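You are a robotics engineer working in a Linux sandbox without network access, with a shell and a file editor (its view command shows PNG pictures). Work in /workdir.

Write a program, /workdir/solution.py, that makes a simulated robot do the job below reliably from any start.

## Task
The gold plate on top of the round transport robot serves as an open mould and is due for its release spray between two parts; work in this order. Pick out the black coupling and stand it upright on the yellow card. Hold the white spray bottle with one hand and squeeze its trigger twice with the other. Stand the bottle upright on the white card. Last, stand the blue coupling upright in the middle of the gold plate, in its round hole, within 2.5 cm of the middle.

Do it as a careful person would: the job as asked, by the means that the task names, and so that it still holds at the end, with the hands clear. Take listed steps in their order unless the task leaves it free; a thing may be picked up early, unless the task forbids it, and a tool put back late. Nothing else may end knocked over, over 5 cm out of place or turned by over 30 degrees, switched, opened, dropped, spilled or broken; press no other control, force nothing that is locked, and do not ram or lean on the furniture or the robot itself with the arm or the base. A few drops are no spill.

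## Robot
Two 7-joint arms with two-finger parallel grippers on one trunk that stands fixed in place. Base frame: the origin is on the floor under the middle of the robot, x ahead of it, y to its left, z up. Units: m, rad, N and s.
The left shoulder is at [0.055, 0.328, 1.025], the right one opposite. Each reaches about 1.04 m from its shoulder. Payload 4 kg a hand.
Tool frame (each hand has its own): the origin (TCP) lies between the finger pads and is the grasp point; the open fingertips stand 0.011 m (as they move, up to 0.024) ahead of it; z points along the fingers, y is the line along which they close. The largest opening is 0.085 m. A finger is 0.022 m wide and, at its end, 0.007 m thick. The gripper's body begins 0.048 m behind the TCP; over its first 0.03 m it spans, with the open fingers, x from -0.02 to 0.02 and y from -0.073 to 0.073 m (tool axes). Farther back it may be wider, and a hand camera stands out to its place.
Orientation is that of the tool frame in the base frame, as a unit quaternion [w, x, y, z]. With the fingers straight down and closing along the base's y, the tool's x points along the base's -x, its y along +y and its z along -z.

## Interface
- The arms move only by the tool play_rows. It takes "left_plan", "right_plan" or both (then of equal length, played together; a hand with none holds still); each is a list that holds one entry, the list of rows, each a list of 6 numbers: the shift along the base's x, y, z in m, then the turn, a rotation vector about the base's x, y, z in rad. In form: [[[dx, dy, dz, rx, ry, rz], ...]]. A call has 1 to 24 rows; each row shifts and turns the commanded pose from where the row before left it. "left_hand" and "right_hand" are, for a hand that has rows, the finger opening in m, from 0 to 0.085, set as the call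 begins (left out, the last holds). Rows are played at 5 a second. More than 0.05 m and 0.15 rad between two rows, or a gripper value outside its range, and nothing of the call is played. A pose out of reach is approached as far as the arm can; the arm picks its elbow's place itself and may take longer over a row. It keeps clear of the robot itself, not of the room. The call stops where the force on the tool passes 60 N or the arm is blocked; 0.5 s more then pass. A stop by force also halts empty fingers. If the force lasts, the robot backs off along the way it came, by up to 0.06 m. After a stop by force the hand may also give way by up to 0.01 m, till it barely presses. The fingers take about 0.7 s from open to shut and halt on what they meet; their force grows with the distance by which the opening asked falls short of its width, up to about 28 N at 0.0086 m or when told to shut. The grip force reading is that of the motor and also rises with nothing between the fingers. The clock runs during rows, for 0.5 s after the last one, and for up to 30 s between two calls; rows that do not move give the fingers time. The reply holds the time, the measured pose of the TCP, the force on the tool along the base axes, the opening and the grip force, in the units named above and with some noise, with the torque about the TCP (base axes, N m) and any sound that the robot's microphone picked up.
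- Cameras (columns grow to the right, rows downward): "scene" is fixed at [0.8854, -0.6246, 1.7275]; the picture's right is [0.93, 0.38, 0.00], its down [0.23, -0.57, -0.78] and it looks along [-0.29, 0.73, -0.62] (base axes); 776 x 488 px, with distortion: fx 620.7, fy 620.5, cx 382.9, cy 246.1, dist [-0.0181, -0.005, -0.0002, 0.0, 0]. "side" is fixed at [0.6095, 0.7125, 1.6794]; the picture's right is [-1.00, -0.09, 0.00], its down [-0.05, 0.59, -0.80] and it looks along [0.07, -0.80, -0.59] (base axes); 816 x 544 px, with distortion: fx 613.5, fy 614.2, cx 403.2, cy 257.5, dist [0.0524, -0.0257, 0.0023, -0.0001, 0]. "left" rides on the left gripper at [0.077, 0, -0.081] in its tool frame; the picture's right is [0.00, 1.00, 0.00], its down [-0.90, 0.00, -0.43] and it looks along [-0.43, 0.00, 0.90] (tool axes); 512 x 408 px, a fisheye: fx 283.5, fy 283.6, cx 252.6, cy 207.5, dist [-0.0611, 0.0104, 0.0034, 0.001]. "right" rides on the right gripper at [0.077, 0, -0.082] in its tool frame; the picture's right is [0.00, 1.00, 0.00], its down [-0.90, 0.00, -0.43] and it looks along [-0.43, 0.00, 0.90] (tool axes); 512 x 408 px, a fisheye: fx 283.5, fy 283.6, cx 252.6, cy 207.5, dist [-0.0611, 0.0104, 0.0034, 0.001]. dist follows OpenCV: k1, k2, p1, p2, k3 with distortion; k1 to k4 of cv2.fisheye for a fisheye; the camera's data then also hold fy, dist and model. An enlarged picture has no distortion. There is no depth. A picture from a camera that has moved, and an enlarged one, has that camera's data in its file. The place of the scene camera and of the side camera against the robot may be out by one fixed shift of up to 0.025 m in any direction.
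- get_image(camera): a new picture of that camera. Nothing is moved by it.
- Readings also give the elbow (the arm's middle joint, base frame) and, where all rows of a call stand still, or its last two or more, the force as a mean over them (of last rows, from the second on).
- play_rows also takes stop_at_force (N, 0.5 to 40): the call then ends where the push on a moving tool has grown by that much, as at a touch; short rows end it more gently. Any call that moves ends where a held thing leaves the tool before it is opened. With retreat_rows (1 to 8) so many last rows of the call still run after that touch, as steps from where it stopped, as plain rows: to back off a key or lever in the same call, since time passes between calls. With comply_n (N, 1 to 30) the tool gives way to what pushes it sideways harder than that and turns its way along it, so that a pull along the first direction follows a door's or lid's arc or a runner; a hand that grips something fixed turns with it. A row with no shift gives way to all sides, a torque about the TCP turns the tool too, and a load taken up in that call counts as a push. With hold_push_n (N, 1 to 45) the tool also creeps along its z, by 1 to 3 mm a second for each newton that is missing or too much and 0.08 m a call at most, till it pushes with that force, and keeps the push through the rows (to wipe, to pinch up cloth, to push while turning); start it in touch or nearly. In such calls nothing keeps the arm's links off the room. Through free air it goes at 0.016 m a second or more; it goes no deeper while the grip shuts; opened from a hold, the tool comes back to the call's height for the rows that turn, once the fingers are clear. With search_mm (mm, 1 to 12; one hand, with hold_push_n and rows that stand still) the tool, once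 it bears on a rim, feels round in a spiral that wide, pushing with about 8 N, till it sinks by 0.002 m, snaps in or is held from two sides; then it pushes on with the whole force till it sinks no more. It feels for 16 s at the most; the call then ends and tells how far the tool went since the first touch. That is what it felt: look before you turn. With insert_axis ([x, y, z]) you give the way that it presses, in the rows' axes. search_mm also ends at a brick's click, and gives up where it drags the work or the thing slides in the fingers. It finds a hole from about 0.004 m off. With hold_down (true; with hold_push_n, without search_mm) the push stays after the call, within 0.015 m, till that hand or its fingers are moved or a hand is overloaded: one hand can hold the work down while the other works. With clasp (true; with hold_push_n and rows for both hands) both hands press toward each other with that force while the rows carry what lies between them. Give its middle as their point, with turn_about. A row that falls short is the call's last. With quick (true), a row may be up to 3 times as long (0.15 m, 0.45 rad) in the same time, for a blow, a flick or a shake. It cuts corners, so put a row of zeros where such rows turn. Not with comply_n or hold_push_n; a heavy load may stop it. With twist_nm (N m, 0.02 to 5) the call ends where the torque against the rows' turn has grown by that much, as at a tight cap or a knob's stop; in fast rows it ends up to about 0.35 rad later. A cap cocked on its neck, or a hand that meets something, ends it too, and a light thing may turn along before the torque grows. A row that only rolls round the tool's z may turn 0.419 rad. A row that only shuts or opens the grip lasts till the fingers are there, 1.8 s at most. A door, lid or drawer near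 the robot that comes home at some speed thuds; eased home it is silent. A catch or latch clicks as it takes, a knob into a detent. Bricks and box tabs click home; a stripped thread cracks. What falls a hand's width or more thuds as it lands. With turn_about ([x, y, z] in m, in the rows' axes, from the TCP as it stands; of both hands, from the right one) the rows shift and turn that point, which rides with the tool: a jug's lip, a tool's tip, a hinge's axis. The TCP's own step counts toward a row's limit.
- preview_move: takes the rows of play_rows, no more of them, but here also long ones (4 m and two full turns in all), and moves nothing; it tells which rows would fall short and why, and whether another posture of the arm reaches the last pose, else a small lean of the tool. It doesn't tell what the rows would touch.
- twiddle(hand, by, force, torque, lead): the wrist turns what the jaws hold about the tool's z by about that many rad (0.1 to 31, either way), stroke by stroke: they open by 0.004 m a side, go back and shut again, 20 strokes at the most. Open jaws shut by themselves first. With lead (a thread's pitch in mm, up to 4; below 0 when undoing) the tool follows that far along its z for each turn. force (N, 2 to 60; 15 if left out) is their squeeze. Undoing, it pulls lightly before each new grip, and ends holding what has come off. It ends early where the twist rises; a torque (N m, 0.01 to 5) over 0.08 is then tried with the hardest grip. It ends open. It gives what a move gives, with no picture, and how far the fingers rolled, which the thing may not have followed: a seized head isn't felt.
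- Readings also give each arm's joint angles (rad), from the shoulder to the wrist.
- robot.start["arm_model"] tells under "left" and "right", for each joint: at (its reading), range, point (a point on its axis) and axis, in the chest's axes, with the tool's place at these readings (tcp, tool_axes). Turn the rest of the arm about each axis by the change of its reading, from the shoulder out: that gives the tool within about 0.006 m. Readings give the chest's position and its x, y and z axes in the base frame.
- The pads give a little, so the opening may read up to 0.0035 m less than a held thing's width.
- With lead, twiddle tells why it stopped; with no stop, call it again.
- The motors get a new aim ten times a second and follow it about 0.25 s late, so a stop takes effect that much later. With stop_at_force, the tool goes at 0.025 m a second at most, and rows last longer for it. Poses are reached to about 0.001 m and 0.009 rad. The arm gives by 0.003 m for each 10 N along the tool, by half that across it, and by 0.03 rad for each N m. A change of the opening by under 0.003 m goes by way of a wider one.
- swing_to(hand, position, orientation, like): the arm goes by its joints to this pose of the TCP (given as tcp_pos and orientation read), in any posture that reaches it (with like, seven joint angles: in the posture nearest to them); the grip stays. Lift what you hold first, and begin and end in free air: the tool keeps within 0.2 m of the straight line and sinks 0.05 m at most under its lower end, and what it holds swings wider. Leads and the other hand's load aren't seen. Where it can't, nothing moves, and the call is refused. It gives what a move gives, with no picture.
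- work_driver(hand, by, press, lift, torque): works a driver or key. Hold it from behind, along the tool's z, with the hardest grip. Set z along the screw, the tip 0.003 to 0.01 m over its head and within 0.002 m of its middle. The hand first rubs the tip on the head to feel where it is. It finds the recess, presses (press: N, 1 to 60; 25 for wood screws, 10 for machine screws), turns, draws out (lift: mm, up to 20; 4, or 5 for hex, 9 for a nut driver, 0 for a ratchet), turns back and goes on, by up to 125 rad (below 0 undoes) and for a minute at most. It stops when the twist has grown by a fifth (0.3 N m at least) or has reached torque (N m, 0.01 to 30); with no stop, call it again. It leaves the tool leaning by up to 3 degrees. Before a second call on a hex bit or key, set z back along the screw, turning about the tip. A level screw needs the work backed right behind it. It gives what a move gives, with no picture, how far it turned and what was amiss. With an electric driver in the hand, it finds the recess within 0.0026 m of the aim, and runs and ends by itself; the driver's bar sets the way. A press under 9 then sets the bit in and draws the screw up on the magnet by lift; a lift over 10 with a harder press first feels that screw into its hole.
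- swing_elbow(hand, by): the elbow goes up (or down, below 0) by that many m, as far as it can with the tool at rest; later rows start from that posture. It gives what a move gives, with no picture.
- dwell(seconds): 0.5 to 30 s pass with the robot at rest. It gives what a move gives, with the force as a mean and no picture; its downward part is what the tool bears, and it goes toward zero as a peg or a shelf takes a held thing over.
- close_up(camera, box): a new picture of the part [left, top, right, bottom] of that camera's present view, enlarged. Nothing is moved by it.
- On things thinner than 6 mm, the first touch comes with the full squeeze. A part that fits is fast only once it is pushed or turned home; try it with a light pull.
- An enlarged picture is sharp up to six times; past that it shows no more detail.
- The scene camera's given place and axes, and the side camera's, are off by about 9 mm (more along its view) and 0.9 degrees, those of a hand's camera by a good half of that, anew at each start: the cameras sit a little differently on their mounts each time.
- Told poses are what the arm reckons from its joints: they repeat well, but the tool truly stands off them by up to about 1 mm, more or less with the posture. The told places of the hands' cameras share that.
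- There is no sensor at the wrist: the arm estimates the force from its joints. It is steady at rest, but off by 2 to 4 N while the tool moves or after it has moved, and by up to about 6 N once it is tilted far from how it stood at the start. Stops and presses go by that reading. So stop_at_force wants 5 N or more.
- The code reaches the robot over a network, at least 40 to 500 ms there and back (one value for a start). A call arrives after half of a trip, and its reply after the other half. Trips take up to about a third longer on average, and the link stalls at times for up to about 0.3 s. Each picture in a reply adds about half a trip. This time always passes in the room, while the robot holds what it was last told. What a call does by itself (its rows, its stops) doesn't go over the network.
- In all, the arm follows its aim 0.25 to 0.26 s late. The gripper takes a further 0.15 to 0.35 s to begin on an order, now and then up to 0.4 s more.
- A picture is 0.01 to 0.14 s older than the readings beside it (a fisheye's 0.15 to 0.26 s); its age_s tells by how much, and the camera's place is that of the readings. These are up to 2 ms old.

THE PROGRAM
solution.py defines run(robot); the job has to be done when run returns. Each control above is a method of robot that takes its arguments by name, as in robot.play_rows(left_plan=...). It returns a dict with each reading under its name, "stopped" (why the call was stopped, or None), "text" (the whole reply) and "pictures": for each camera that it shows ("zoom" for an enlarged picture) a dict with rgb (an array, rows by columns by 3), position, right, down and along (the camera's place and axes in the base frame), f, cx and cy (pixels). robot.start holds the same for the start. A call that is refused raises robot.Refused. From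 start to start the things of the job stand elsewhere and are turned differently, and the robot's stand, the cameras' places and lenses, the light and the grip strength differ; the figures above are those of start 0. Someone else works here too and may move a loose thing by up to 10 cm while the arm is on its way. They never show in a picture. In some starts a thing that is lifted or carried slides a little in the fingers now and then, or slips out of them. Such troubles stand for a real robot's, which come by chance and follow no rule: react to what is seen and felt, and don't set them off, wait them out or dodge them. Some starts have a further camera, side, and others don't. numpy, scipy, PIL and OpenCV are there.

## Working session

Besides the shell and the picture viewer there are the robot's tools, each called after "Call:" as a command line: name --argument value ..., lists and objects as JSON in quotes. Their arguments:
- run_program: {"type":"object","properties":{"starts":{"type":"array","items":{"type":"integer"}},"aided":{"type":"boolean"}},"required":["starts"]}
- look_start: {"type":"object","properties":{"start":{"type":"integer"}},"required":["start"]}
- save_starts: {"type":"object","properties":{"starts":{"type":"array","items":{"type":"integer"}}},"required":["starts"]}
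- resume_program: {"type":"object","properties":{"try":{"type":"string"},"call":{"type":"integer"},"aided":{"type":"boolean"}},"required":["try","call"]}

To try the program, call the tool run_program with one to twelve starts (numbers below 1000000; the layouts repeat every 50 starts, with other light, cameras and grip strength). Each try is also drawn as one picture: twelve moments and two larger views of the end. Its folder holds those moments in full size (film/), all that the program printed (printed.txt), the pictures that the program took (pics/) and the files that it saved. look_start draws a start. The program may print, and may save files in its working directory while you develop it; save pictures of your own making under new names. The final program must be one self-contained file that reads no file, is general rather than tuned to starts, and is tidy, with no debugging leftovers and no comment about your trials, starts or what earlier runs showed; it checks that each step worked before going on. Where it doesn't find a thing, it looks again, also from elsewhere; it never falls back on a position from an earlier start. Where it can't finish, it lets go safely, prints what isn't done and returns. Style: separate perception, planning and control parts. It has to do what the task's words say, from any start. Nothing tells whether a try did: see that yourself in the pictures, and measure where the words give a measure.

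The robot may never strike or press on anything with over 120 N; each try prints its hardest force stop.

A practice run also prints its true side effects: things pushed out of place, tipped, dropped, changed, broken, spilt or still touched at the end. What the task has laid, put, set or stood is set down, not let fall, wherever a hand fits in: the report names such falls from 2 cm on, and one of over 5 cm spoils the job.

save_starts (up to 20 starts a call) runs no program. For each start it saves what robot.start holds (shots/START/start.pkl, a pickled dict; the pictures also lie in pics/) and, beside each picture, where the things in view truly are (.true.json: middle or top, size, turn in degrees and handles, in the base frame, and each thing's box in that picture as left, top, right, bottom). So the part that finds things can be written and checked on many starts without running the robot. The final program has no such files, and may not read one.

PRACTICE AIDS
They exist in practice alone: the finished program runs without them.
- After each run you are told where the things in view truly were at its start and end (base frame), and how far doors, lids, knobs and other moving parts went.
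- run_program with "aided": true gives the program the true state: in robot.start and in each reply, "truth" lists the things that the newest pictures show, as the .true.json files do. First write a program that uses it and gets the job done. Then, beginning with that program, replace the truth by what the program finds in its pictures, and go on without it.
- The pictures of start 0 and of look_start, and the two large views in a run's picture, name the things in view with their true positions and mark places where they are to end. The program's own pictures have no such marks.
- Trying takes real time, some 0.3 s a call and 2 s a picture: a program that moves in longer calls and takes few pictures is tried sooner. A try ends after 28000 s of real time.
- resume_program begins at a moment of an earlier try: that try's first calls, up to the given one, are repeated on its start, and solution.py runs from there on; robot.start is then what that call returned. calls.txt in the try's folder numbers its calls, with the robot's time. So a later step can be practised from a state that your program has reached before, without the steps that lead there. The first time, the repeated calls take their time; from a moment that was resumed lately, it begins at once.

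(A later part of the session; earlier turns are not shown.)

```bash
cd /workdir && for k in 0 1 2; do echo == $k; grep -v '^      ' runs/020_start$k/log.txt | grep -E 'trigger|lower|grip .* 0.0 |SETBACK' | cut -c1-150; done; echo; grep -v '^      ' runs/020_start0/log.txt | cut -c1-200 | awk -F'[][]' '$2>200' | head -130
```

```text
== 0
[  50.2] grip right 0.0 [0.764 0.097 1.099] gap0.0293 f27.8 F[0.5, -3.5, -0.6] q[ 0.4  0.7  0.   1.  -0.7  0.6  0.9]  
[  67.3] lower 1.0 [0.481 0.149 1.093] gap0.0293 f27.9 F[1.7, -2.5, -0.3] q[ 1.1  0.3  0.1  1.8  1.2  0.4 -1.5] stop:stopped in row 11 (right hand): t
[ 102.7] grip left 0.0 [0.954 0.002 1.229] gap0.0308 f28.3 F[0.1, 1.8, 1.6] q[ 0.2  1.   0.   0.7  1.4 -0.5 -1.4]  
[ 127.1] lower -0.8 [ 0.819 -0.047  1.229] gap0.0308 f28.4 F[1.0, -0.4, -0.4] q[ 0.5  0.8 -0.4  1.1 -1.  -0.9  1.2] stop:stopped in row 11 (left hand)
[ 163.5] grip right 0.0 [ 0.818 -0.048  1.229] gap0.0308 f27.7 F[-0.2, -1.7, 1.9] q[ 0.4  0.6  0.   1.5 -0.2 -0.5  0.2]  
[ 195.5] trigger 0 pics[32, 33] grip[  0.2  -6.7 191.1] clicks0 e-0,-0,+0 ax5 lean30/32 trig-0.0 F2.3
[ 204.3] trigger 13 pics[34, 35] grip[  0.2  -6.7 191.1] clicks1 e-1,+0,-0 ax5 lean30/31 trig13.5 F9.8
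[ 207.7] trigger 19 pics[36, 37] grip[  0.2  -6.7 191.1] clicks1 e-0,-0,-1 ax5 lean30/31 trig18.9 F12.9
[ 212.4] trigger -2 pics[38, 39] grip[  0.3  -7.3 192. ] clicks1 e-1,-1,-1 ax6 lean30/32 trig-0.0 F1.1
[ 218.2] trigger 13 pics[40, 41] grip[  0.3  -7.3 192. ] clicks2 e-0,-2,-0 ax6 lean30/31 trig14.0 F10.3
[ 221.8] trigger 19 pics[42, 43] grip[  0.3  -7.3 192. ] clicks2 e-1,-1,-1 ax6 lean30/31 trig19.1 F10.7
[ 226.3] trigger -2 pics[44, 45] grip[  0.3  -7.3 192. ] clicks2 e-1,-1,-1 ax6 lean30/32 trig-0.0 F0.4
[ 241.6] !! SETBACK in set_down the white card is no longer where it was
[ 276.2] lower -1.2 [ 0.57  -0.177  1.238] gap0.0297 f27.6 F[1.7, -3.7, -4.6] q[-0.3  0.3  0.   1.9  1.5 -1.4 -1.1] stop:stopped in row 11 (right hand
[ 307.1] grip left 0.0 [0.568 0.027 1.091] gap0.0 f22.8 F[2.9, 1.5, 0.6] q[ 0.5  0.2  0.   1.7  0.   0.5 -0. ]  
[ 310.7] !! SETBACK in grasp the fingers missed the blue coupling
[ 334.2] grip left 0.0 [0.472 0.046 1.091] gap0.0297 f27.7 F[1.8, 0.8, 0.6] q[ 0.6  0.  -0.   1.9  0.2  0.5 -0.3]  
[ 338.8] !! SETBACK in swing the left arm did not arrive: stopped (left hand): the held thing left the tool; the commanded pose is now the measured on
[ 474.7] grip left 0.0 [0.529 0.036 1.067] gap0.0299 f27.4 F[1.6, 0.5, 0.9] q[ 0.7  0.4 -0.   1.4  0.4  1.1  2.1]  
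[ 476.0] !! SETBACK in swing a move was refused: it found no way there; nothing moved
[ 481.1] !! SETBACK in swing a move was refused: it found no way there; nothing moved
[ 497.4] lower 0.8 [0.552 0.075 1.087] gap0.0299 f27.8 F[2.0, 1.5, 0.9] q[-0.   0.7 -0.   1.4 -1.   1.5  2. ] stop:stopped in row 11 (left hand): the 
== 1
[  43.8] grip left 0.0 [0.754 0.021 1.1  ] gap0.0289 f23.3 F[-2.1, -1.4, 0.3] q[ 0.6  0.7  0.   0.9  0.4  1.  -0.7]  
[  58.1] lower 0.6 [0.535 0.189 1.094] gap0.0289 f22.7 F[-1.8, -0.4, 1.2] q[ 0.4  0.  -0.   1.9  0.4  0.6 -0.6] stop:stopped in row 11 (left hand): th
[  98.2] grip right 0.0 [ 0.652 -0.137  1.228] gap0.0308 f22.8 F[-0.9, -4.3, 3.2] q[-0.   0.2 -0.1  2.1  0.7 -0.8 -0.5]  
[ 121.7] trigger -1 pics[22, 23] grip[-1.000e-01 -6.100e+00  1.907e+02] clicks0 e+0,+6,-1 ax7 lean31/31 trig-0.0 F0.0
[ 131.1] trigger 15 pics[24, 25] grip[ -0.   -6.3 191.8] clicks1 e-1,+3,-2 ax9 lean30/30 trig15.1 F8.9
[ 135.3] trigger 18 pics[26, 27] grip[ -0.2  -7.7 192.1] clicks1 e-1,+3,-2 ax10 lean30/30 trig19.1 F7.8
[ 139.3] trigger 22 pics[28, 29] grip[ -0.2  -7.7 192.1] clicks1 e-1,+3,-1 ax10 lean30/30 trig20.0 F9.8
[ 144.6] trigger -3 pics[30, 31] grip[ -0.2  -7.7 192.1] clicks1 e-1,+3,-2 ax10 lean31/31 trig-0.0 F-1.0
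[ 151.2] trigger 14 pics[32, 33] grip[ -0.2  -7.7 192.1] clicks2 e-1,+3,-1 ax10 lean30/30 trig14.9 F8.2
[ 155.4] trigger 19 pics[34, 35] grip[ -0.2  -7.7 192.1] clicks2 e-0,+3,-2 ax10 lean30/30 trig19.8 F9.9
[ 160.5] trigger -3 pics[36, 37] grip[ -0.2  -7.7 192.1] clicks2 e-1,+4,-2 ax10 lean31/31 trig-0.0 F-2.0
[ 195.5] lower 0.2 [ 0.52  -0.081  1.234] gap0.0308 f23.2 F[-2.7, -3.3, -1.3] q[ 0.8 -0.  -0.1  2.1 -1.2 -0.8  0.9] stop:stopped in row 11 (right hand
[ 234.3] grip left 0.0 [0.658 0.334 1.091] gap0.0296 f23.0 F[-0.7, -0.9, -0.7] q[-0.2  0.3 -0.   1.6 -0.5  0.7  0.8]  
[ 250.9] lower 0.2 [0.753 0.022 1.099] gap0.0296 f23.2 F[-0.8, 0.0, 1.8] q[ 0.6  0.7  0.1  1.   0.3  0.9 -0.6] stop:stopped in row 18 (left hand): the
== 2
[  55.3] grip left 0.0 [0.774 0.07  1.098] gap0.0287 f30.0 F[-0.3, 0.4, 0.5] q[ 0.5  0.7  0.   1.   0.4  0.9 -0.6]  
[  69.4] lower 0.5 [0.574 0.148 1.092] gap0.0287 f30.1 F[-0.2, 2.2, 0.1] q[ 0.5  0.2  0.   1.8  0.5  0.6 -0.7] stop:stopped in row 11 (left hand): the
[ 108.9] grip left 0.0 [ 0.716 -0.166  1.229] gap0.0307 f29.8 F[2.8, 2.8, 0.1] q[ 1.   0.8  0.   1.1 -1.4 -1.   1.2]  
[ 140.9] trigger 0 pics[22, 23] grip[1.000e-01 4.600e+00 1.903e+02] clicks0 e-0,-3,-1 ax2 lean31/32 trig-0.0 F0.2
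[ 150.6] trigger 14 pics[24, 25] grip[  0.    3.2 190.1] clicks1 e-1,-0,-0 ax2 lean30/32 trig14.0 F10.0
[ 154.7] trigger 19 pics[26, 27] grip[  0.    3.2 190.1] clicks1 e-1,+0,-1 ax2 lean30/32 trig18.6 F11.4
[ 160.0] trigger 1 pics[28, 29] grip[  0.    3.2 190.1] clicks1 e-1,+0,-0 ax3 lean30/32 trig-0.0 F0.6
[ 166.3] trigger 14 pics[30, 31] grip[ -0.    2.2 190. ] clicks2 e-1,+1,-1 ax2 lean29/32 trig14.4 F8.1
[ 170.6] trigger 19 pics[32, 33] grip[ -0.    2.2 190. ] clicks2 e-1,+1,-0 ax2 lean29/32 trig18.9 F10.3
[ 175.7] trigger 1 pics[34, 35] grip[ -0.    2.2 190. ] clicks2 e-1,+1,-1 ax3 lean30/32 trig-0.0 F1.7
[ 203.0] lower -1.1 [ 0.566 -0.103  1.232] gap0.0307 f29.4 F[1.7, 3.0, -4.6] q[ 0.5  0.3 -0.   1.9  0.6 -0.7 -0.5] stop:stopped in row 11 (left hand):
[ 247.4] grip left 0.0 [0.701 0.246 1.091] gap0.0287 f29.7 F[1.0, 3.5, -0.8] q[-0.2  0.4 -0.1  1.7 -1.2  0.5  1.5]  
[ 272.4] lower -0.7 [0.774 0.072 1.099] gap0.0287 f30.7 F[0.0, 2.8, -0.6] q[ 0.6  0.6  0.1  1.2  0.8  0.7 -1.1] stop:stopped in row 18 (left hand): th

[ 200.8]   at left [0.422 0.036 1.271] gap0.0851 f0.0 F[0.2, 2.0, -0.6] q[-1.   0.3 -1.2  2.  -1.4  1.2  1.5]  
[ 204.3] trigger 13 pics[34, 35] grip[  0.2  -6.7 191.1] clicks1 e-1,+0,-0 ax5 lean30/31 trig13.5 F9.8
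[ 207.7] trigger 19 pics[36, 37] grip[  0.2  -6.7 191.1] clicks1 e-0,-0,-1 ax5 lean30/31 trig18.9 F12.9
[ 212.4] trigger -2 pics[38, 39] grip[  0.3  -7.3 192. ] clicks1 e-1,-1,-1 ax6 lean30/32 trig-0.0 F1.1
[ 214.7]   at left [0.421 0.036 1.271] gap0.0851 f0.0 F[1.0, 0.2, 0.4] q[-1.   0.3 -1.2  1.9 -1.4  1.2  1.5]  
[ 218.2] trigger 13 pics[40, 41] grip[  0.3  -7.3 192. ] clicks2 e-0,-2,-0 ax6 lean30/31 trig14.0 F10.3
[ 221.8] trigger 19 pics[42, 43] grip[  0.3  -7.3 192. ] clicks2 e-1,-1,-1 ax6 lean30/31 trig19.1 F10.7
[ 226.3] trigger -2 pics[44, 45] grip[  0.3  -7.3 192. ] clicks2 e-1,-1,-1 ax6 lean30/32 trig-0.0 F0.4
[ 230.2] route left [[0.35, 0.34, 1.43]] 0.0s
[ 235.2]   sw left [0.35 0.34 1.43] gap0.0851 f0.0 F[3.3, 0.4, 0.4] q[-0.3 -0.3  0.4  1.2 -0.8  1.8  1. ]   dq0.03
[ 238.1]   at right [0.413 0.028 1.267] gap0.0304 f27.9 F[1.2, -3.9, -9.5] q[ 0.1  0.3 -0.   1.7  1.7 -1.5 -1.3]  
[ 238.1] route right [[0.57, -0.18, 1.26]] 0.0s
[ 240.4]   sw right [ 0.57  -0.184  1.258] gap0.0297 f28.0 F[0.4, -3.5, -7.1] q[-0.3  0.4  0.   1.6  1.7 -1.6 -1.3]   dq0.01
[ 241.6] look#19 pics[46, 47, 48] 1.7s missing['white card']
[ 241.6] !! SETBACK in set_down the white card is no longer where it was
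[ 245.5] look#20 pics[49] 0.4s missing['white card']
[ 245.5] route left [[0.43, 0.14, 1.39], [0.45, 0.08, 1.38]] 0.0s
[ 251.0]   sw left [0.426 0.145 1.392] gap0.0851 f0.1 F[2.1, 1.8, 0.6] q[ 0.7 -0.2 -0.   1.3  0.3  1.2 -0.4]   dq0.04
[ 253.0]   sw left [0.45 0.08 1.38] gap0.0851 f0.0 F[3.1, 1.5, 1.1] q[ 0.9 -0.1 -0.1  1.2  0.6  1.3 -0.7]   dq0.05
[ 254.2] look#21 pics[50] 0.4s missing[]
[ 254.2] route left [[0.35, 0.34, 1.43]] 0.1s
[ 260.1]   sw left [0.35 0.34 1.43] gap0.0851 f0.0 F[2.3, 1.4, 1.0] q[ 0.2 -0.4  0.6  1.2 -0.6  1.6  0.8]   dq0.02
[ 260.1] route right [[0.6, -0.23, 1.26]] 0.0s
[ 263.0]   sw right [ 0.601 -0.235  1.264] gap0.0297 f28.0 F[2.0, -2.4, -6.4] q[-0.3  0.1  0.   2.   1.3 -1.  -1.1]   dq0.03
[ 264.2] look#22 pics[51, 52, 53] 0.9s missing[]
[ 264.2] route right [[0.57, -0.18, 1.26]] 0.0s
[ 268.2]   sw right [ 0.57  -0.179  1.264] gap0.0297 f28.2 F[1.2, -4.4, -8.1] q[-0.3  0.2  0.   1.8  1.6 -1.3 -1.2]   dq0.02
[ 269.4] look#23 pics[54, 55, 56] 1.8s missing[]
[ 269.4] route right [[0.57, -0.18, 1.26]] 0.0s
[ 273.1]   sw right [ 0.57  -0.179  1.264] gap0.0297 f28.1 F[1.1, -3.1, -7.2] q[-0.3  0.2  0.   1.8  1.6 -1.3 -1.2]   dq0.02
[ 276.2] lower -1.2 [ 0.57  -0.177  1.238] gap0.0297 f27.6 F[1.7, -3.7, -4.6] q[-0.3  0.3  0.   1.9  1.5 -1.4 -1.1] stop:stopped in row 11 (right hand): the force on the tool changed by as much as was
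[ 277.5] grip right 0.04 [ 0.57  -0.177  1.238] gap0.04 f0.1 F[-0.4, -3.7, -0.9] q[-0.3  0.3  0.   1.9  1.5 -1.4 -1.1]  
[ 278.4]   at right [ 0.57  -0.178  1.231] gap0.0405 f0.4 F[1.3, -3.7, 1.3] q[-0.3  0.3  0.   1.9  1.5 -1.4 -1.1]  
[ 280.5]   at right [ 0.531 -0.246  1.236] gap0.04 f0.0 F[0.6, -2.6, 0.9] q[-0.4  0.2  0.1  1.9  1.6 -1.6 -1.1]  
[ 280.5] route right [[0.35, -0.34, 1.43]] 0.1s
[ 284.6]   sw right [ 0.35  -0.34   1.431] gap0.04 f0.1 F[2.4, -2.4, -1.2] q[-0.3 -0.3  0.4  1.2  2.3 -1.8 -2.1]   dq0.02
[ 285.8] look#24 pics[57, 58, 59, 60] 1.8s missing[]
[ 285.8] pick blue coupling left [0.568 0.026 1.091] h-30 dip50 x0.6 grip[ 0.  0. 51.] c1.5 | park - 0.8s
[ 291.2] grip left 0.043 [0.35 0.34 1.43] gap0.0431 f0.1 F[3.4, 1.2, 1.2] q[ 0.2 -0.4  0.6  1.2 -0.6  1.6  0.8]  
[ 291.2] route left [[0.52, 0.05, 1.15]] 0.0s
[ 295.0]   sw left [0.523 0.052 1.152] gap0.0431 f0.0 F[3.3, 0.3, 2.0] q[ 0.6  0.1  0.   1.7  0.   0.7 -0.1]   dq0.02
[ 296.2] look#25 pics[61, 62, 63] 1.2s missing[]
[ 296.2] examine blue coupling [0.568 0.027 1.04 ] axis[0. 0. 1.] 0.9s
[ 296.2] pick blue coupling left [0.568 0.027 1.091] h-30 dip50 x0.6 grip[ 0.  0. 51.] c1.2 | park - 0.9s
[ 296.2] route left [[0.52, 0.05, 1.15]] 0.0s
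[ 301.2]   sw left [0.524 0.053 1.152] gap0.0431 f0.1 F[2.3, 1.6, 0.6] q[ 0.6  0.1  0.   1.7  0.   0.7 -0. ]   dq0.02
[ 305.1]   at left [0.568 0.026 1.091] gap0.0431 f0.1 F[2.8, 0.6, 0.3] q[ 0.5  0.2  0.   1.7  0.   0.5 -0. ]  
[ 307.1] grip left 0.0 [0.568 0.027 1.091] gap0.0 f22.8 F[2.9, 1.5, 0.6] q[ 0.5  0.2  0.   1.7  0.   0.5 -0. ]  
[ 308.6] grip left 0.043 [0.568 0.027 1.091] gap0.0431 f0.1 F[3.3, 1.2, 1.1] q[ 0.5  0.2  0.   1.7  0.   0.5 -0. ]  
[ 310.7] !! SETBACK in grasp the fingers missed the blue coupling
[ 310.7] route left [[0.35, 0.34, 1.43]] 0.0s
[ 314.3]   sw left [0.35 0.34 1.43] gap0.0431 f0.1 F[2.1, 0.0, 0.3] q[ 0.2 -0.4  0.6  1.2 -0.6  1.6  0.8]   dq0.02
[ 315.5] look#27 pics[64, 65] 1.0s missing[]
[ 315.5] pick blue coupling left [0.472 0.042 1.091] h-30 dip50 x0.6 grip[ 0.  0. 51.] c1.5 | park - 0.9s
[ 319.0] grip left 0.043 [0.35 0.34 1.43] gap0.0431 f0.2 F[1.7, 1.2, -0.3] q[ 0.2 -0.4  0.6  1.2 -0.6  1.6  0.8]  
[ 319.0] route left [[0.43, 0.07, 1.15]] 0.0s
[ 322.9]   sw left [0.427 0.068 1.152] gap0.0431 f0.0 F[3.3, 1.7, -1.1] q[ 0.6 -0.1 -0.1  1.9  0.1  0.7 -0.2]   dq0.05
[ 324.1] look#28 pics[66, 67, 68] 0.9s missing['white card']
[ 324.1] examine blue coupling [0.473 0.045 1.04 ] axis[0. 0. 1.] 0.7s
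[ 324.1] pick blue coupling left [0.473 0.045 1.091] h-30 dip50 x0.6 grip[ 0.  0. 51.] c1.3 | park - 0.7s
[ 324.1] route left [[0.43, 0.07, 1.15]] 0.0s
[ 328.4]   sw left [0.428 0.07  1.152] gap0.0431 f0.2 F[2.0, 2.0, 0.9] q[ 0.6 -0.1 -0.   1.9  0.1  0.7 -0.2]   dq0.04
[ 332.2]   at left [0.473 0.046 1.091] gap0.0431 f0.1 F[2.3, 0.1, 0.3] q[ 0.6  0.  -0.   1.9  0.2  0.5 -0.3]  
[ 334.2] grip left 0.0 [0.472 0.046 1.091] gap0.0297 f27.7 F[1.8, 0.8, 0.6] q[ 0.6  0.  -0.   1.9  0.2  0.5 -0.3]  
[ 335.5]   at left [0.472 0.045 1.116] gap0.0297 f28.0 F[1.5, 0.6, -1.3] q[ 0.6  0.  -0.   1.9  0.2  0.6 -0.2]  
[ 335.5] route left [[0.7, 0.09, 1.22], [0.77, 0.09, 1.14]] 0.2s
[ 338.8] !! SETBACK in swing the left arm did not arrive: stopped (left hand): the held thing left the tool; the commanded pose is now the measured one
[ 340.3] route left [[0.35, 0.34, 1.43]] 0.0s
[ 344.7]   sw left [0.349 0.34  1.429] gap0.0 f18.3 F[2.1, 1.2, 0.2] q[ 0.2 -0.4  0.6  1.2 -0.6  1.6  0.8]   dq0.02
[ 345.9] look#30 pics[69, 70] 0.7s missing['white card']
[ 345.9] route left [[0.45, 0.08, 1.38]] 0.0s
[ 352.5]   sw left [0.45  0.079 1.38 ] gap0.0 f17.6 F[3.2, 1.0, 1.0] q[ 0.8 -0.1 -0.1  1.2  0.6  1.3 -0.7]   dq0.09
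[ 353.7] look#31 pics[71, 72] 0.8s missing['white card']
[ 353.7] route left [[0.35, 0.34, 1.43]] 0.0s
[ 360.4]   sw left [0.35 0.34 1.43] gap0.0 f17.8 F[3.1, 1.9, -0.7] q[ 0.2 -0.4  0.6  1.2 -0.6  1.6  0.8]   dq0.01
[ 360.4] route right [[0.6, -0.34, 1.42], [0.45, -0.08, 1.38]] 0.1s
[ 365.6]   sw right [ 0.6  -0.34  1.42] gap0.04 f0.1 F[0.1, 0.6, 1.5] q[-0.9 -0.2 -0.6  1.8  1.3 -0.3 -1.5]   dq0.11
[ 371.3]   sw right [ 0.45 -0.08  1.38] gap0.04 f0.0 F[3.6, -0.9, -0.2] q[ 0.8 -0.1 -0.2  1.2  0.6  1.3 -0.7]   dq0.16
[ 372.5] look#32 pics[73, 74] 1.3s missing['white card']
[ 372.5] route right [[0.35, -0.34, 1.43]] 0.0s
[ 379.6]   sw right [ 0.35 -0.34  1.43] gap0.04 f0.1 F[3.4, -1.5, 0.5] q[ 0.2 -0.4  0.6  1.2 -0.6  1.6  0.8]   dq0.02
[ 379.6] route left [[0.58, 0.28, 1.36]] 0.0s
[ 383.6]   sw left [0.58 0.28 1.36] gap0.0 f17.5 F[1.7, 0.5, -0.7] q[-0.7  0.4 -0.6  0.8 -0.6  1.6  1.1]   dq0.04
[ 384.7] look#33 pics[75, 76] 0.5s missing['white card']
[ 384.7] route left [[0.35, 0.34, 1.43]] 0.0s
[ 389.5]   sw left [0.35  0.34  1.429] gap0.0 f17.7 F[4.2, 0.1, 0.4] q[-0.3 -0.3  0.4  1.2 -0.8  1.8  1. ]   dq0.03
[ 389.5] route right [[0.58, -0.28, 1.36]] 0.0s
[ 393.4]   sw right [ 0.58  -0.279  1.36 ] gap0.04 f0.1 F[1.7, -1.6, -1.3] q[-0.7  0.4 -0.6  0.8 -0.6  1.6  1. ]   dq0.02
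[ 394.6] look#34 pics[77, 78] 0.8s missing['white card']
[ 394.6] route right [[0.35, -0.34, 1.43]] 0.0s
[ 399.6]   sw right [ 0.35 -0.34  1.43] gap0.04 f0.0 F[2.1, -2.1, 0.4] q[-0.3 -0.3  0.4  1.2 -0.8  1.8  1. ]   dq0.02
[ 400.8] look#35 pics[79, 80, 81, 82] 1.6s missing['white card']
[ 400.8] examine blue coupling [0.572 0.043 1.054] axis[-0.97 -0.24  0.  ] 1.3s
[ 400.8] route left [[0.42, 0.15, 1.39], [0.45, 0.08, 1.38]] 0.0s
[ 410.0]   sw left [0.425 0.144 1.392] gap0.0 f18.3 F[0.9, 1.2, 0.8] q[ 0.6 -0.2 -0.   1.3  0.3  1.2 -0.4]   dq0.06
[ 411.9]   sw left [0.45 0.08 1.38] gap0.0 f17.9 F[3.9, 0.8, 1.0] q[ 0.9 -0.1 -0.   1.2  0.6  1.3 -0.7]   dq0.02
[ 413.1] look#37 pics[83, 84] 0.7s missing['white card']
[ 413.1] route left [[0.35, 0.34, 1.43]] 0.0s
[ 419.6]   sw left [0.35  0.34  1.429] gap0.0 f17.8 F[2.0, 1.9, 0.1] q[ 0.2 -0.4  0.6  1.2 -0.6  1.6  0.8]   dq0.01
[ 419.6] route right [[0.42, -0.14, 1.39], [0.45, -0.08, 1.38]] 0.0s
[ 424.5]   sw right [ 0.425 -0.145  1.393] gap0.04 f0.0 F[2.4, -1.2, -0.5] q[ 0.7 -0.2 -0.   1.3  0.3  1.2 -0.4]   dq0.04
[ 426.3]   sw right [ 0.45 -0.08  1.38] gap0.04 f0.0 F[3.2, -0.7, 0.1] q[ 0.9 -0.1 -0.   1.2  0.6  1.3 -0.7]   dq0.04
[ 427.5] look#38 pics[85, 86] 1.5s missing['white card']
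[ 427.5] route right [[0.35, -0.34, 1.43]] 0.0s
[ 434.9]   sw right [ 0.35 -0.34  1.43] gap0.04 f0.0 F[3.5, -1.4, -0.7] q[ 0.2 -0.4  0.6  1.2 -0.6  1.6  0.8]   dq0.02
[ 434.9] route left [[0.58, 0.28, 1.36]] 0.0s
[ 438.9]   sw left [0.58 0.28 1.36] gap0.0 f17.8 F[2.5, 0.3, -0.5] q[-0.7  0.4 -0.6  0.8 -0.6  1.6  1. ]   dq0.02
[ 440.1] look#39 pics[87, 88] 0.7s missing['white card']
[ 440.1] route left [[0.35, 0.34, 1.43]] 0.0s
[ 445.0]   sw left [0.35 0.34 1.43] gap0.0 f17.8 F[3.2, 1.2, 2.3] q[-0.3 -0.3  0.4  1.2 -0.8  1.8  1. ]   dq0.02
[ 445.0] route right [[0.58, -0.28, 1.36]] 0.0s
[ 449.0]   sw right [ 0.581 -0.28   1.361] gap0.04 f0.0 F[0.8, -2.2, -1.0] q[-0.7  0.4 -0.6  0.8 -0.6  1.6  1. ]   dq0.01
[ 450.2] look#40 pics[89, 90] 0.8s missing['white card']
[ 450.2] route right [[0.35, -0.34, 1.43]] 0.0s
[ 455.1]   sw right [ 0.35 -0.34  1.43] gap0.04 f0.1 F[3.2, -1.5, -0.5] q[-0.3 -0.3  0.4  1.2 -0.8  1.8  1. ]   dq0.02
[ 455.1] pick blue coupling left [0.529 0.032 1.067] h14 dip65 x-0.4 grip[-13.   0.  44.] c1.9 | park left [0.538 0.061 1.084] h10 dip25 x0.9 grip[-13.   0.  44.] c12.2 1.5s
[ 458.1] grip left 0.043 [0.35 0.34 1.43] gap0.0429 f0.0 F[2.8, 0.8, 0.7] q[-0.3 -0.3  0.4  1.2 -0.8  1.8  1. ]  
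[ 458.1] route left [[0.5, 0.02, 1.14]] 0.0s
[ 462.5]   sw left [0.496 0.024 1.139] gap0.0429 f0.0 F[0.8, 1.3, 0.6] q[ 0.8  0.3 -0.   1.2  0.4  1.4  2. ]   dq0.03
[ 463.7] look#41 pics[91, 92, 93] 1.1s missing['white card']
[ 463.7] examine blue coupling [0.574 0.043 1.054] axis[-0.99 -0.17  0.  ] 1.0s
[ 463.7] pick blue coupling left [0.53  0.036 1.067] h10 dip65 x-0.4 grip[-13.   0.  44.] c1.2 | park left [0.538 0.061 1.084] h10 dip25 x0.9 grip[-13.   0.  44.] c12.8 1.0s
[ 463.7] route left [[0.5, 0.03, 1.14]] 0.0s
[ 468.9]   sw left [0.497 0.029 1.139] gap0.0429 f0.0 F[2.5, 0.8, -0.8] q[ 0.8  0.3 -0.   1.3  0.4  1.3  2.1]   dq0.04
[ 472.9]   at left [0.529 0.036 1.067] gap0.0429 f0.0 F[1.9, 0.7, 0.1] q[ 0.7  0.4 -0.   1.4  0.4  1.1  2.1]  
[ 474.7] grip left 0.0 [0.529 0.036 1.067] gap0.0299 f27.4 F[1.6, 0.5, 0.9] q[ 0.7  0.4 -0.   1.4  0.4  1.1  2.1]  
[ 476.0]   at left [0.53  0.035 1.092] gap0.0299 f27.6 F[0.9, 0.4, -1.1] q[ 0.7  0.4 -0.   1.3  0.4  1.2  2.1]  
[ 476.0] route left [[0.54, 0.06, 1.11]] 0.0s
[ 476.0] !! SETBACK in swing a move was refused: it found no way there; nothing moved
[ 476.0] route left [[0.53, 0.05, 1.17], [0.54, 0.06, 1.11]] 0.3s
```

```bash
cd /workdir && grep -n -i -B1 -A1 refus runs/020_start5/calls.txt | cut -c1-400 | head -30; sed -n 1,8p runs/020_start5/calls.txt | cut -c1-300; grep -v '^      ' runs/020_start0/log.txt | cut -c1-200 | awk -F'[][]' '$2>475' | head -50
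```

```text
1 1.2 s play_rows
2 7.8 s swing_to
3 9.0 s play_rows
4 15.1 s swing_to
5 16.1 s dwell
6 16.2 s close_up
7 17.6 s close_up
8 18.5 s close_up
[ 476.0]   at left [0.53  0.035 1.092] gap0.0299 f27.6 F[0.9, 0.4, -1.1] q[ 0.7  0.4 -0.   1.3  0.4  1.2  2.1]  
[ 476.0] route left [[0.54, 0.06, 1.11]] 0.0s
[ 476.0] !! SETBACK in swing a move was refused: it found no way there; nothing moved
[ 476.0] route left [[0.53, 0.05, 1.17], [0.54, 0.06, 1.11]] 0.3s
[ 481.1]   sw left [0.533 0.049 1.171] gap0.0299 f27.7 F[1.9, -0.5, -1.0] q[0.7 0.1 0.1 1.7 0.2 0.6 0.9]   dq0.07
[ 481.1] !! SETBACK in swing a move was refused: it found no way there; nothing moved
[ 482.4] look#43 pics[94] 0.4s missing['white card']
[ 482.4] route left [[0.54, 0.06, 1.23], [0.55, 0.08, 1.11]] 0.0s
[ 486.0]   sw left [0.539 0.056 1.225] gap0.0299 f28.6 F[1.7, 2.0, -1.1] q[ 0.3  0.1  0.   1.4 -0.4  0.9  1.4]   dq0.00
[ 489.9]   sw left [0.553 0.076 1.109] gap0.0299 f27.7 F[-0.7, 0.8, -0.9] q[-0.1  0.6 -0.   1.3 -1.1  1.6  2. ]   dq0.03
[ 491.1] look#44 pics[95, 96, 97] 1.3s missing['white card']
[ 491.1] route left [[0.55, 0.08, 1.11]] 0.0s
[ 494.4]   sw left [0.552 0.075 1.11 ] gap0.0299 f27.9 F[-0.6, 1.2, -1.4] q[-0.   0.6 -0.   1.3 -1.   1.6  2. ]   dq0.02
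[ 497.4] lower 0.8 [0.552 0.075 1.087] gap0.0299 f27.8 F[2.0, 1.5, 0.9] q[-0.   0.7 -0.   1.4 -1.   1.5  2. ] stop:stopped in row 11 (left hand): the force on the tool changed by as much as was asked;
[ 498.7] grip left 0.043 [0.552 0.075 1.087] gap0.044 f0.0 F[0.8, 1.1, 0.4] q[-0.   0.7 -0.   1.4 -1.   1.5  2. ]  
[ 500.8]   at left [0.564 0.146 1.123] gap0.044 f0.1 F[0.3, 0.5, -1.2] q[-0.2  0.7 -0.   1.2 -1.   1.7  2. ]  
[ 500.8] route left [[0.35, 0.34, 1.43]] 0.0s
[ 504.6]   sw left [0.35 0.34 1.43] gap0.044 f0.1 F[3.7, 0.7, 0.7] q[-0.3 -0.3  0.4  1.2 -0.8  1.8  1. ]   dq0.03
[ 505.7] look#45 pics[98, 99, 100, 101] 1.4s missing['white card']
[ 505.7] examine blue coupling [0.551 0.061 1.04 ] axis[0. 0. 1.] 0.8s
[ 505.7] route left [[0.42, 0.15, 1.39], [0.45, 0.08, 1.38]] 0.0s
[ 514.1]   sw left [0.426 0.145 1.392] gap0.044 f0.1 F[2.6, 1.5, 0.1] q[ 0.7 -0.2 -0.   1.3  0.3  1.2 -0.4]   dq0.04
[ 515.8]   sw left [0.45  0.079 1.379] gap0.044 f0.0 F[2.1, 0.1, 1.2] q[ 0.9 -0.1 -0.1  1.2  0.6  1.3 -0.7]   dq0.06
[ 517.0] look#47 pics[102, 103] 1.0s missing['white card']
[ 517.0] route left [[0.35, 0.34, 1.43]] 0.0s
[ 524.0]   sw left [0.35 0.34 1.43] gap0.044 f0.2 F[2.8, 0.8, 1.2] q[ 0.2 -0.4  0.6  1.2 -0.6  1.6  0.8]   dq0.02
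[ 524.0] route right [[0.42, -0.15, 1.39], [0.45, -0.08, 1.38]] 0.0s
[ 528.8]   sw right [ 0.425 -0.145  1.393] gap0.04 f0.1 F[2.2, -1.7, 0.2] q[ 0.7 -0.2 -0.   1.3  0.3  1.2 -0.4]   dq0.04
[ 530.6]   sw right [ 0.45  -0.079  1.38 ] gap0.04 f0.1 F[2.1, -1.8, 0.9] q[ 0.9 -0.1 -0.   1.2  0.6  1.3 -0.7]   dq0.03
[ 531.8] look#48 pics[104, 105] 1.4s missing['white card']
[ 531.8] route right [[0.35, -0.34, 1.43]] 0.0s
[ 539.0]   sw right [ 0.35 -0.34  1.43] gap0.04 f0.1 F[2.2, -0.6, -0.7] q[ 0.2 -0.4  0.6  1.2 -0.6  1.6  0.8]   dq0.01
[ 539.0] route left [[0.58, 0.28, 1.36]] 0.0s
[ 543.0]   sw left [0.58  0.281 1.36 ] gap0.044 f0.1 F[2.0, 1.3, 0.0] q[-0.7  0.4 -0.6  0.8 -0.6  1.6  1. ]   dq0.01
[ 544.1] look#49 pics[106, 107] 0.6s missing['white card']
[ 544.1] route left [[0.35, 0.34, 1.43]] 0.0s
[ 549.0]   sw left [0.35 0.34 1.43] gap0.044 f0.1 F[2.4, 0.3, 0.4] q[-0.3 -0.3  0.4  1.2 -0.8  1.8  1. ]   dq0.03
[ 549.0] route right [[0.58, -0.28, 1.36]] 0.0s
[ 552.9]   sw right [ 0.58  -0.28   1.361] gap0.04 f0.0 F[1.9, -1.6, -0.3] q[-0.7  0.4 -0.6  0.8 -0.6  1.6  1. ]   dq0.01
[ 554.1] look#50 pics[108, 109] 0.7s missing['white card']
[ 554.1] route right [[0.35, -0.34, 1.43]] 0.0s
[ 559.0]   sw right [ 0.35 -0.34  1.43] gap0.04 f0.0 F[2.5, -1.4, 0.6] q[-0.3 -0.3  0.4  1.2 -0.8  1.8  1. ]   dq0.03
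```

View /workdir/runs/020_start1/film.png

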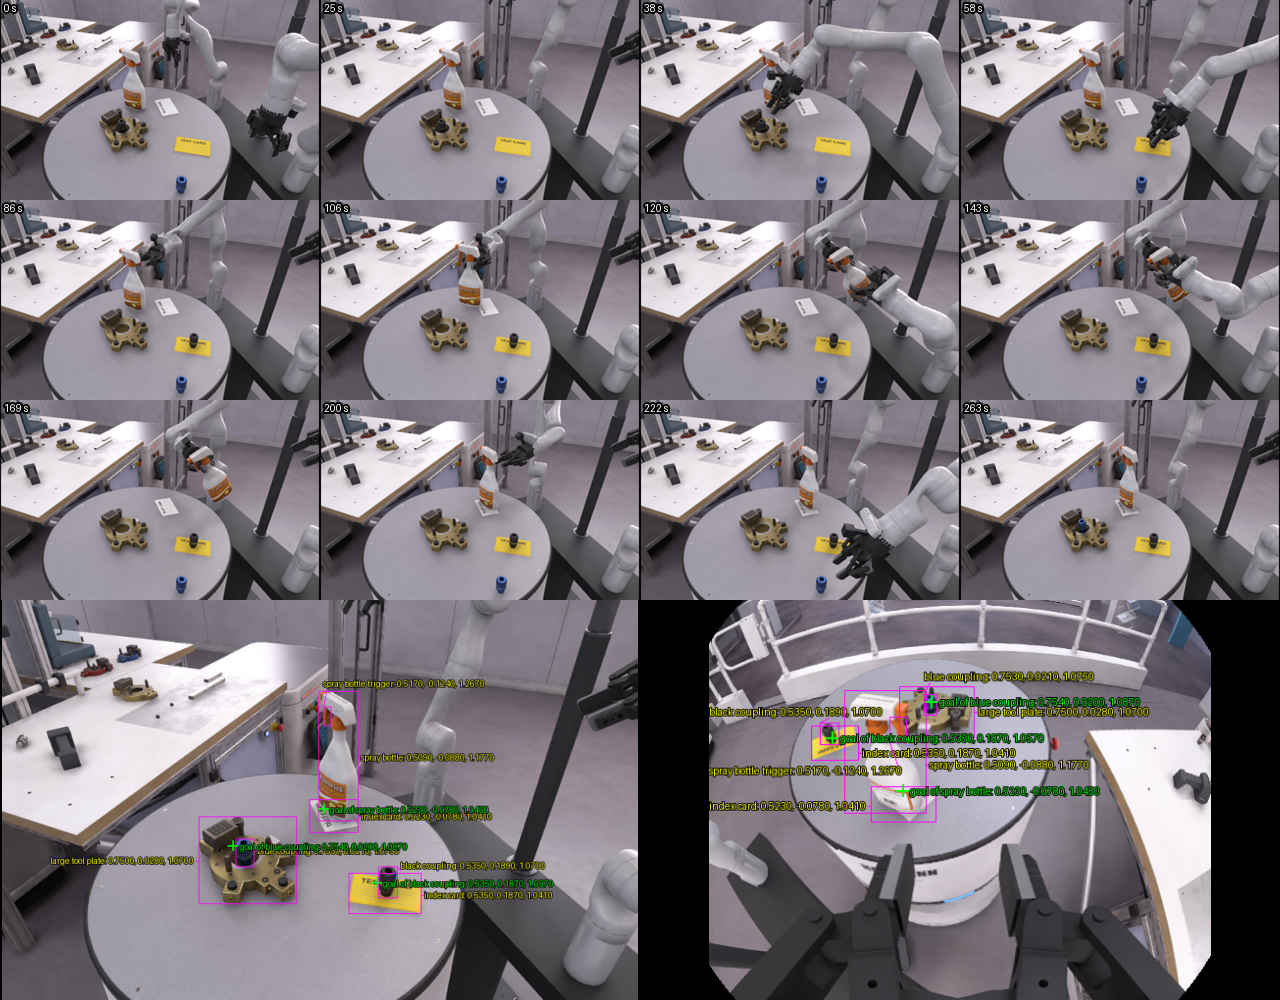

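```bash
cd /workdir && for k in 1 0 5; do echo == $k; grep -E 'spray bottle |look#' runs/020_start$k/log.txt | grep -v pick | paste - - | cut -c1-200 | sed 's/missing.*spray bottle//' | sed -n '4,22p'; done
```

```text
== 1
[  68.1] look#4 pics[11, 12, 13, 14] 2.0s      [ 0.652 -0.135  1.04 ] a0.05 seen27 e+2,+4,+0 ax6 lean0/0 trig-0.0
[  87.1] look#6 pics[15, 16, 17] 1.6s      [ 0.655 -0.134  1.04 ] a0.40 seen61 e+2,+2,+0 ax0 lean0/0 trig-0.0
[ 101.0] look#7 pics[18, 19, 20] 1.1s    H [ 0.658 -0.133  1.063] a0.57 seen100 e+3,+1,-1 ax2 lean1/0 trig-0.0
[ 112.8] look#8 pics[21] 0.2s    H [0.287 0.02  1.11 ] a0.31 seen24 e+4,+4,-5 ax2 lean35/31 trig-0.0
[ 188.5] look#17 pics[38, 39, 40] 1.2s    H [ 0.526 -0.073  1.067] a0.57 seen114 e+3,+0,-1 ax7 lean2/3 trig-0.0
[ 211.3] look#18 pics[41, 42, 43, 44] 3.2s      [ 0.507 -0.083  1.042] a0.30 seen63 e-0,+2,-0 ax1 lean0/0 trig-0.0
[ 223.7] look#19 pics[45, 46, 47] 0.7s      [ 0.507 -0.083  1.042] a0.65 seen24 e-0,+2,-0 ax1 lean0/0 trig-0.0
[ 243.0] look#21 pics[48, 49, 50] 0.8s      [ 0.507 -0.083  1.042] a0.64 seen37 e-0,+2,-0 ax1 lean0/0 trig-0.0
[ 261.0] look#22 pics[51, 52, 53, 54] 3.5s      [ 0.507 -0.083  1.042] a0.36 seen46 e-0,+2,-0 ax1 lean0/0 trig-0.0
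== 0
[  79.1] look#4 pics[11, 12, 13, 14] 0.7s      [ 9.59e-01 -1.00e-03  1.04e+00] a0.55 seen38 e+2,-2,+0 ax1 lean0/0 trig-0.0
[  93.8] look#6 pics[15, 16, 17] 0.6s      [ 9.59e-01 -1.00e-03  1.04e+00] a0.70 seen85 e+2,-2,+0 ax1 lean0/0 trig-0.0
[ 120.3] look#7 pics[18, 19, 20] 1.0s    H [ 0.829 -0.046  1.064] a0.80 seen112 e+3,-0,-0 ax0 lean1/0 trig-0.0
[ 143.1] look#8 pics[21, 22, 23, 24] 1.1s      [ 0.821 -0.048  1.04 ] a0.64 seen58 e+2,-1,+0 ax2 lean0/0 trig-0.0
[ 155.2] look#9 pics[25, 26, 27] 0.7s      [ 0.821 -0.048  1.04 ] a0.62 seen69 e+2,-1,+0 ax2 lean0/0 trig-0.0
[ 166.0] look#10 pics[28, 29, 30] 1.0s    H [ 0.827 -0.047  1.063] a0.75 seen109 e+1,-0,-1 ax2 lean1/0 trig-0.0
[ 186.9] look#11 pics[31] 0.1s    H [0.305 0.013 1.111] a0.35 seen23 e+2,+2,-5 ax2 lean35/32 trig-0.0
[ 241.6] look#19 pics[46, 47, 48] 1.7s    H [ 0.565 -0.187  1.061] a0.68 seen131 e+0,-1,-2 ax2 lean2/4 trig-0.0
[ 245.5] look#20 pics[49] 0.4s    H [ 0.565 -0.187  1.061] a0.56 seen19 e+0,-1,-1 ax2 lean2/4 trig-0.0
[ 254.2] look#21 pics[50] 0.4s    H [ 0.565 -0.187  1.061] a-0.29 seen3 e+0,+0,-1 ax2 lean2/4 trig-0.0
[ 264.2] look#22 pics[51, 52, 53] 0.9s    H [ 0.602 -0.233  1.066] a0.58 seen115 e+0,-1,-2 ax2 lean0/2 trig-0.0
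[ 269.4] look#23 pics[54, 55, 56] 1.8s    H [ 0.571 -0.178  1.066] a0.65 seen123 e+0,-0,-1 ax2 lean0/2 trig-0.0
[ 285.8] look#24 pics[57, 58, 59, 60] 1.8s      [ 0.565 -0.177  1.042] a0.57 seen59 e+0,-3,-0 ax2 lean0/0 trig-0.0
[ 296.2] look#25 pics[61, 62, 63] 1.2s      [ 0.565 -0.176  1.042] a0.47 seen15 e+3,+0,-0 ax3 lean0/0 trig-0.0
[ 315.5] look#27 pics[64, 65] 1.0s      [ 0.565 -0.177  1.042] a0.49 seen30 e+1,-3,-0 ax1 lean0/0 trig-0.0
[ 324.1] look#28 pics[66, 67, 68] 0.9s      [ 0.565 -0.175  1.042] a0.45 seen15 e+2,-0,-0 ax2 lean0/0 trig-0.0
[ 345.9] look#30 pics[69, 70] 0.7s      [ 0.564 -0.176  1.042] a0.46 seen30 e-0,-2,-0 ax1 lean0/0 trig-0.0
[ 353.7] look#31 pics[71, 72] 0.8s      [ 0.564 -0.176  1.042] a0.53 seen25 e-0,-2,-0 ax1 lean0/0 trig-0.0
[ 372.5] look#32 pics[73, 74] 1.3s      [ 0.562 -0.175  1.042] a0.28 seen21 e-2,-1,-0 ax0 lean0/0 trig-0.0
== 5
[  64.1] look#4 pics[11, 12, 13, 14] 0.7s      [ 0.826 -0.196  1.04 ] a0.56 seen31 e+2,+1,+0 ax1 lean0/0 trig-0.0
[  79.0] look#6 pics[15, 16, 17] 0.7s      [ 0.825 -0.195  1.04 ] a0.68 seen69 e+0,+1,+0 ax2 lean0/0 trig-0.0
[  93.3] look#7 pics[18, 19, 20] 0.9s      [ 0.825 -0.199  1.04 ] a0.76 seen82 e+1,-2,+0 ax0 lean0/0 trig-0.0
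[ 118.2] look#8 pics[21, 22, 23] 1.1s    H [ 0.764 -0.184  1.064] a0.75 seen165 e+1,+2,-2 ax2 lean1/1 trig-0.0
[ 135.5] look#9 pics[24, 25, 26, 27] 0.9s      [ 0.768 -0.188  1.04 ] a0.63 seen66 e+1,-0,+0 ax2 lean0/0 trig-0.0
[ 157.6] look#10 pics[28, 29, 30] 0.5s      [ 0.767 -0.188  1.04 ] a0.67 seen62 e+2,-3,+0 ax4 lean0/0 trig-0.0
[ 168.3] look#11 pics[31, 32, 33] 1.5s    H [ 0.773 -0.194  1.063] a0.73 seen80 e+1,-2,-2 ax2 lean2/0 trig-0.0
[ 193.3] look#12 pics[34] 0.2s    H [0.259 0.064 1.109] a0.30 seen22 e+4,+6,-4 ax4 lean34/31 trig-0.0
[ 217.1] look#14 pics[37, 38, 39] 1.2s    H [0.538 0.098 1.061] a0.49 seen94 e+0,+1,-2 ax3 lean3/5 trig-0.0
[ 240.5] look#15 pics[40, 41, 42, 43] 2.0s      [0.534 0.086 1.04 ] a0.34 seen53 e+1,+1,+0 ax0 lean0/0 trig-0.0
[ 245.4] look#16 pics[44, 45] 1.0s      [0.534 0.086 1.04 ] a0.26 seen27 e+1,+1,+0 ax0 lean0/0 trig-0.0
[ 248.8] look#17 pics[46, 47] 1.1s      [0.534 0.086 1.04 ] a0.27 seen27 e+1,+1,+0 ax0 lean0/0 trig-0.0
[ 261.8] look#18 pics[48, 49, 50] 2.1s      [0.534 0.086 1.04 ] a0.34 seen53 e+1,+1,+0 ax0 lean0/0 trig-0.0
[ 275.3] look#19 pics[51, 52, 53] 0.8s    H [0.555 0.149 1.063] a0.52 seen75 e+3,+2,-2 ax1 lean2/1 trig-0.0
[ 294.3] look#20 pics[54, 55, 56, 57] 3.0s      [0.539 0.148 1.04 ] a0.36 seen53 e+0,-0,+0 ax1 lean0/0 trig-0.0
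[ 308.6] look#21 pics[58, 59, 60] 0.9s      [0.539 0.149 1.04 ] a0.44 seen53 e-0,-1,+0 ax5 lean0/0 trig-0.0
[ 319.4] look#22 pics[61, 62, 63] 0.9s    H [0.544 0.149 1.062] a0.47 seen91 e+1,+1,-3 ax2 lean1/0 trig-0.0
[ 330.7] look#23 pics[64] 0.2s    H [0.257 0.065 1.11 ] a0.41 seen22 e+5,-1,+3 ax5 lean35/34 trig-0.0
[ 349.9] look#25 pics[67, 68, 69] 1.5s    H [0.546 0.146 1.065] a0.56 seen90 e+1,+2,-1 ax2 lean0/2 trig-0.0
```

```bash
cd /workdir && cat dev/looks.py dev/mont.py; ls runs/020_start1/pics | head -5; cat dev/t_swing.py
```

```text
import pickle,glob,sys,types
exec(open('/workdir/dev/clean.py').read())
np.set_printoptions(precision=3,suppress=True,linewidth=200)
def load(run):
    d=glob.glob(f'/workdir/runs/{run}*')[0];return pickle.load(open(d+'/looks.pkl','rb')),sorted(glob.glob(d+'/pics/*_zoom.png'))
def rebuild(look,files):
    arms=Arms(types.SimpleNamespace(start=look['reading']));s=Scene(arms);s.top=look['top'];s.greys=dict(look['greys']);s.resting=dict(look['resting']);s.held=dict(look['held']);s.missing=set(look['missing'])
    views=[View(side,dict(p,rgb=cv2.imread(files[p['n']-1])[:,:,::-1].copy()),pose,a) for side,p,pose,a in look['views']]
    return s,views
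def overlay(s,views,name,pose=None,crop=None):
    s.attend(views,name);out=[];sh=SHAPES[name];pose=s.poses()[name] if pose is None else pose
    for v in views:
        im=v.picture['rgb'][:,:,::-1].copy();m=cv2.applyColorMap(((v.maps[sh.key]+1)*127).astype(np.uint8),cv2.COLORMAP_JET)
        c,w=v.paint(sh,pose);full=np.zeros(im.shape[:2],np.uint8);full[w]=c==sh.key
        cs=cv2.findContours(full,cv2.RETR_LIST,cv2.CHAIN_APPROX_NONE)[0];cv2.drawContours(m,cs,-1,(255,255,255),1)
        both=[im,m]
        if crop:
            ctr=apply(pose,BOTTLE_HEAD if name==BOTTLE else sh.centre);px=v.pixels(ctr);r=crop*v.picture['f']/v.distance(ctr)
            M=np.array([[150/r,0,150-px[0]*150/r],[0,150/r,150-px[1]*150/r]]);both=[cv2.warpAffine(b,M,(300,300),flags=cv2.INTER_CUBIC) for b in both]
        out.append(np.vstack(both))
    return np.hstack(out)
if __name__=='__main__':
    L,F=load(sys.argv[1]);name=[n for n in SHAPES if n.startswith(sys.argv[2])][0];rows=[]
    for k in sys.argv[3:]:
        s,views=rebuild(L[int(k)],F);s.update(views);rows.append(overlay(s,views,name,crop=.06 if name in COUPLINGS else .12))
        print(k,s.poses()[name][:3,3],judge(SHAPES[name],s.poses()[name],views)[1:],s.greys)
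    w=max(r.shape[1] for r in rows);cv2.imwrite('/workdir/dev/a.png',np.vstack([np.pad(r,((0,0),(0,w-r.shape[1]),(0,0))) for r in rows]))
import sys,cv2,numpy as np
def mont(ims,cols,w,out='/workdir/dev/a.png',labels=None):
    h=max(int(i.shape[0]*w/i.shape[1]) for i in ims); tiles=[]
    for k,i in enumerate(ims):
        t=np.zeros((h,w,3),np.uint8); r=cv2.resize(i,(w,int(i.shape[0]*w/i.shape[1])),interpolation=cv2.INTER_AREA if w<i.shape[1] else cv2.INTER_CUBIC); t[:r.shape[0]]=r
        if labels: cv2.putText(t,str(labels[k]),(4,16),0,.55,(0,0,255),2)
        tiles.append(t)
    while len(tiles)%cols: tiles.append(np.zeros((h,w,3),np.uint8))
    cv2.imwrite(out,np.vstack([np.hstack(tiles[i:i+cols]) for i in range(0,len(tiles),cols)]))
if __name__=='__main__':
    fs=sys.argv[3:]
    mont([cv2.imread(f) for f in fs],int(sys.argv[1]),int(sys.argv[2]),labels=[f.split('/')[-1][:-4] for f in fs])
000_left.json
000_left.png
000_right.json
000_right.png
000_scene.json
def run(robot):
    a=Arms(robot);h='left';C=Chain(robot.start['arm_model'][h],robot.start['chest position'])
    def best(T,rows=slice(None)):
        P=postures(h,T[None]);k=np.arange(10)[rows][P.strains[rows,0].argmin()];return C.solve(T[None],P.joints[k])[0]
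    def swing(T,q,tag=''):
        q0=np.array(a.reading[h+'_joint angles']);t0=a.reading['time'];x,y,z,w=Rotation.from_matrix(T[:3,:3]).as_quat().tolist()
        tools=C.place(np.linspace(q0,q,30))[0];p=tools[:,:3,3];ch=np.linspace(p[0],p[-1],100);dev=cdist(p,ch).min(axis=1).max();sink=min(p[0,2],p[-1,2])-p[:,2].min()
        try: a.call(robot.swing_to,hand=h,position=T[:3,3].tolist(),orientation=[w,x,y,z],like=q.tolist())
        except Setback as e: print(tag,'REFUSED',e,'dev%.2f sink%.2f'%(dev,sink));return
        d,an=separation(a.tool(h),T)
        print(tag,'T%.1f dq%.2f len%.2f dev%.2f sink%.2f | qerr%.2f err%.1fmm %.1fdeg'%(a.reading['time']-t0,np.abs(q-q0).max(),np.linalg.norm(np.diff(p,axis=0),axis=1).sum(),dev,sink,np.abs(q-a.reading[h+'_joint angles']).max(),d*1e3,an/DEG),a.reading['stopped'])
    def blue():
        r=robot.get_image(camera='scene');return [(t['centre'],t['tilt']) for t in r['truth'] if t['name']==BLUE]
    b=rigid([*[t for t in robot.start['truth'] if t['name']==BLUE][0]['centre'][:2],TOP_Z])
    a.move(h,raised(a.tool(h),.1),BRISK,left_hand=0.0);a.swing_to_hub(h)
    for T in (nudged(HUBS[h],(.002,0,0)),nudged(HUBS[h],(.03,0,0)),tool_pose((.6,.3,1.4),0,0),tool_pose((.7,.3,1.3),.5,0),tool_pose((.6,.2,1.35),-1,0),HUBS[h],tool_pose((.7,.3,1.25),-.5,0),HUBS[h]):
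        swing(T,best(T))
    def ends(off):
        A=tool_pose((.58+off,.55,1.083),20*DEG,70*DEG);B=tool_pose((.58+off,.12,1.083),-40*DEG,55*DEG);return A,best(A),B,best(B)
    def clear(off):
        A,qa,B,qb=ends(off);tools=C.place(np.linspace(qa,qb,100))[0]
        f=lambda tools:min(SHAPES[BLUE].distance(b,placed_balls(t,hand_balls(0.0))).min() for t in tools)
        return f(tools),f(line(A,B,.005,1)),tools[:,2,3].min()
    offs=np.arange(-.1,.06,.004);cl=np.array([clear(o) for o in offs])
    for want in (.006,-.006):
        i=np.argmax(cl[:,0]<want)-(want>0);A,qa,B,qb=ends(offs[i]);print('offset',offs[i],'clear joint line/straight/lowest',cl[i])
        swing(raised(A,.12),best(raised(A,.12)));swing(A,qa);swing(B,qb,'probe');print(blue());swing(raised(B,.15),best(raised(B,.15)))
    print(a.reading['text'][-400:])
```

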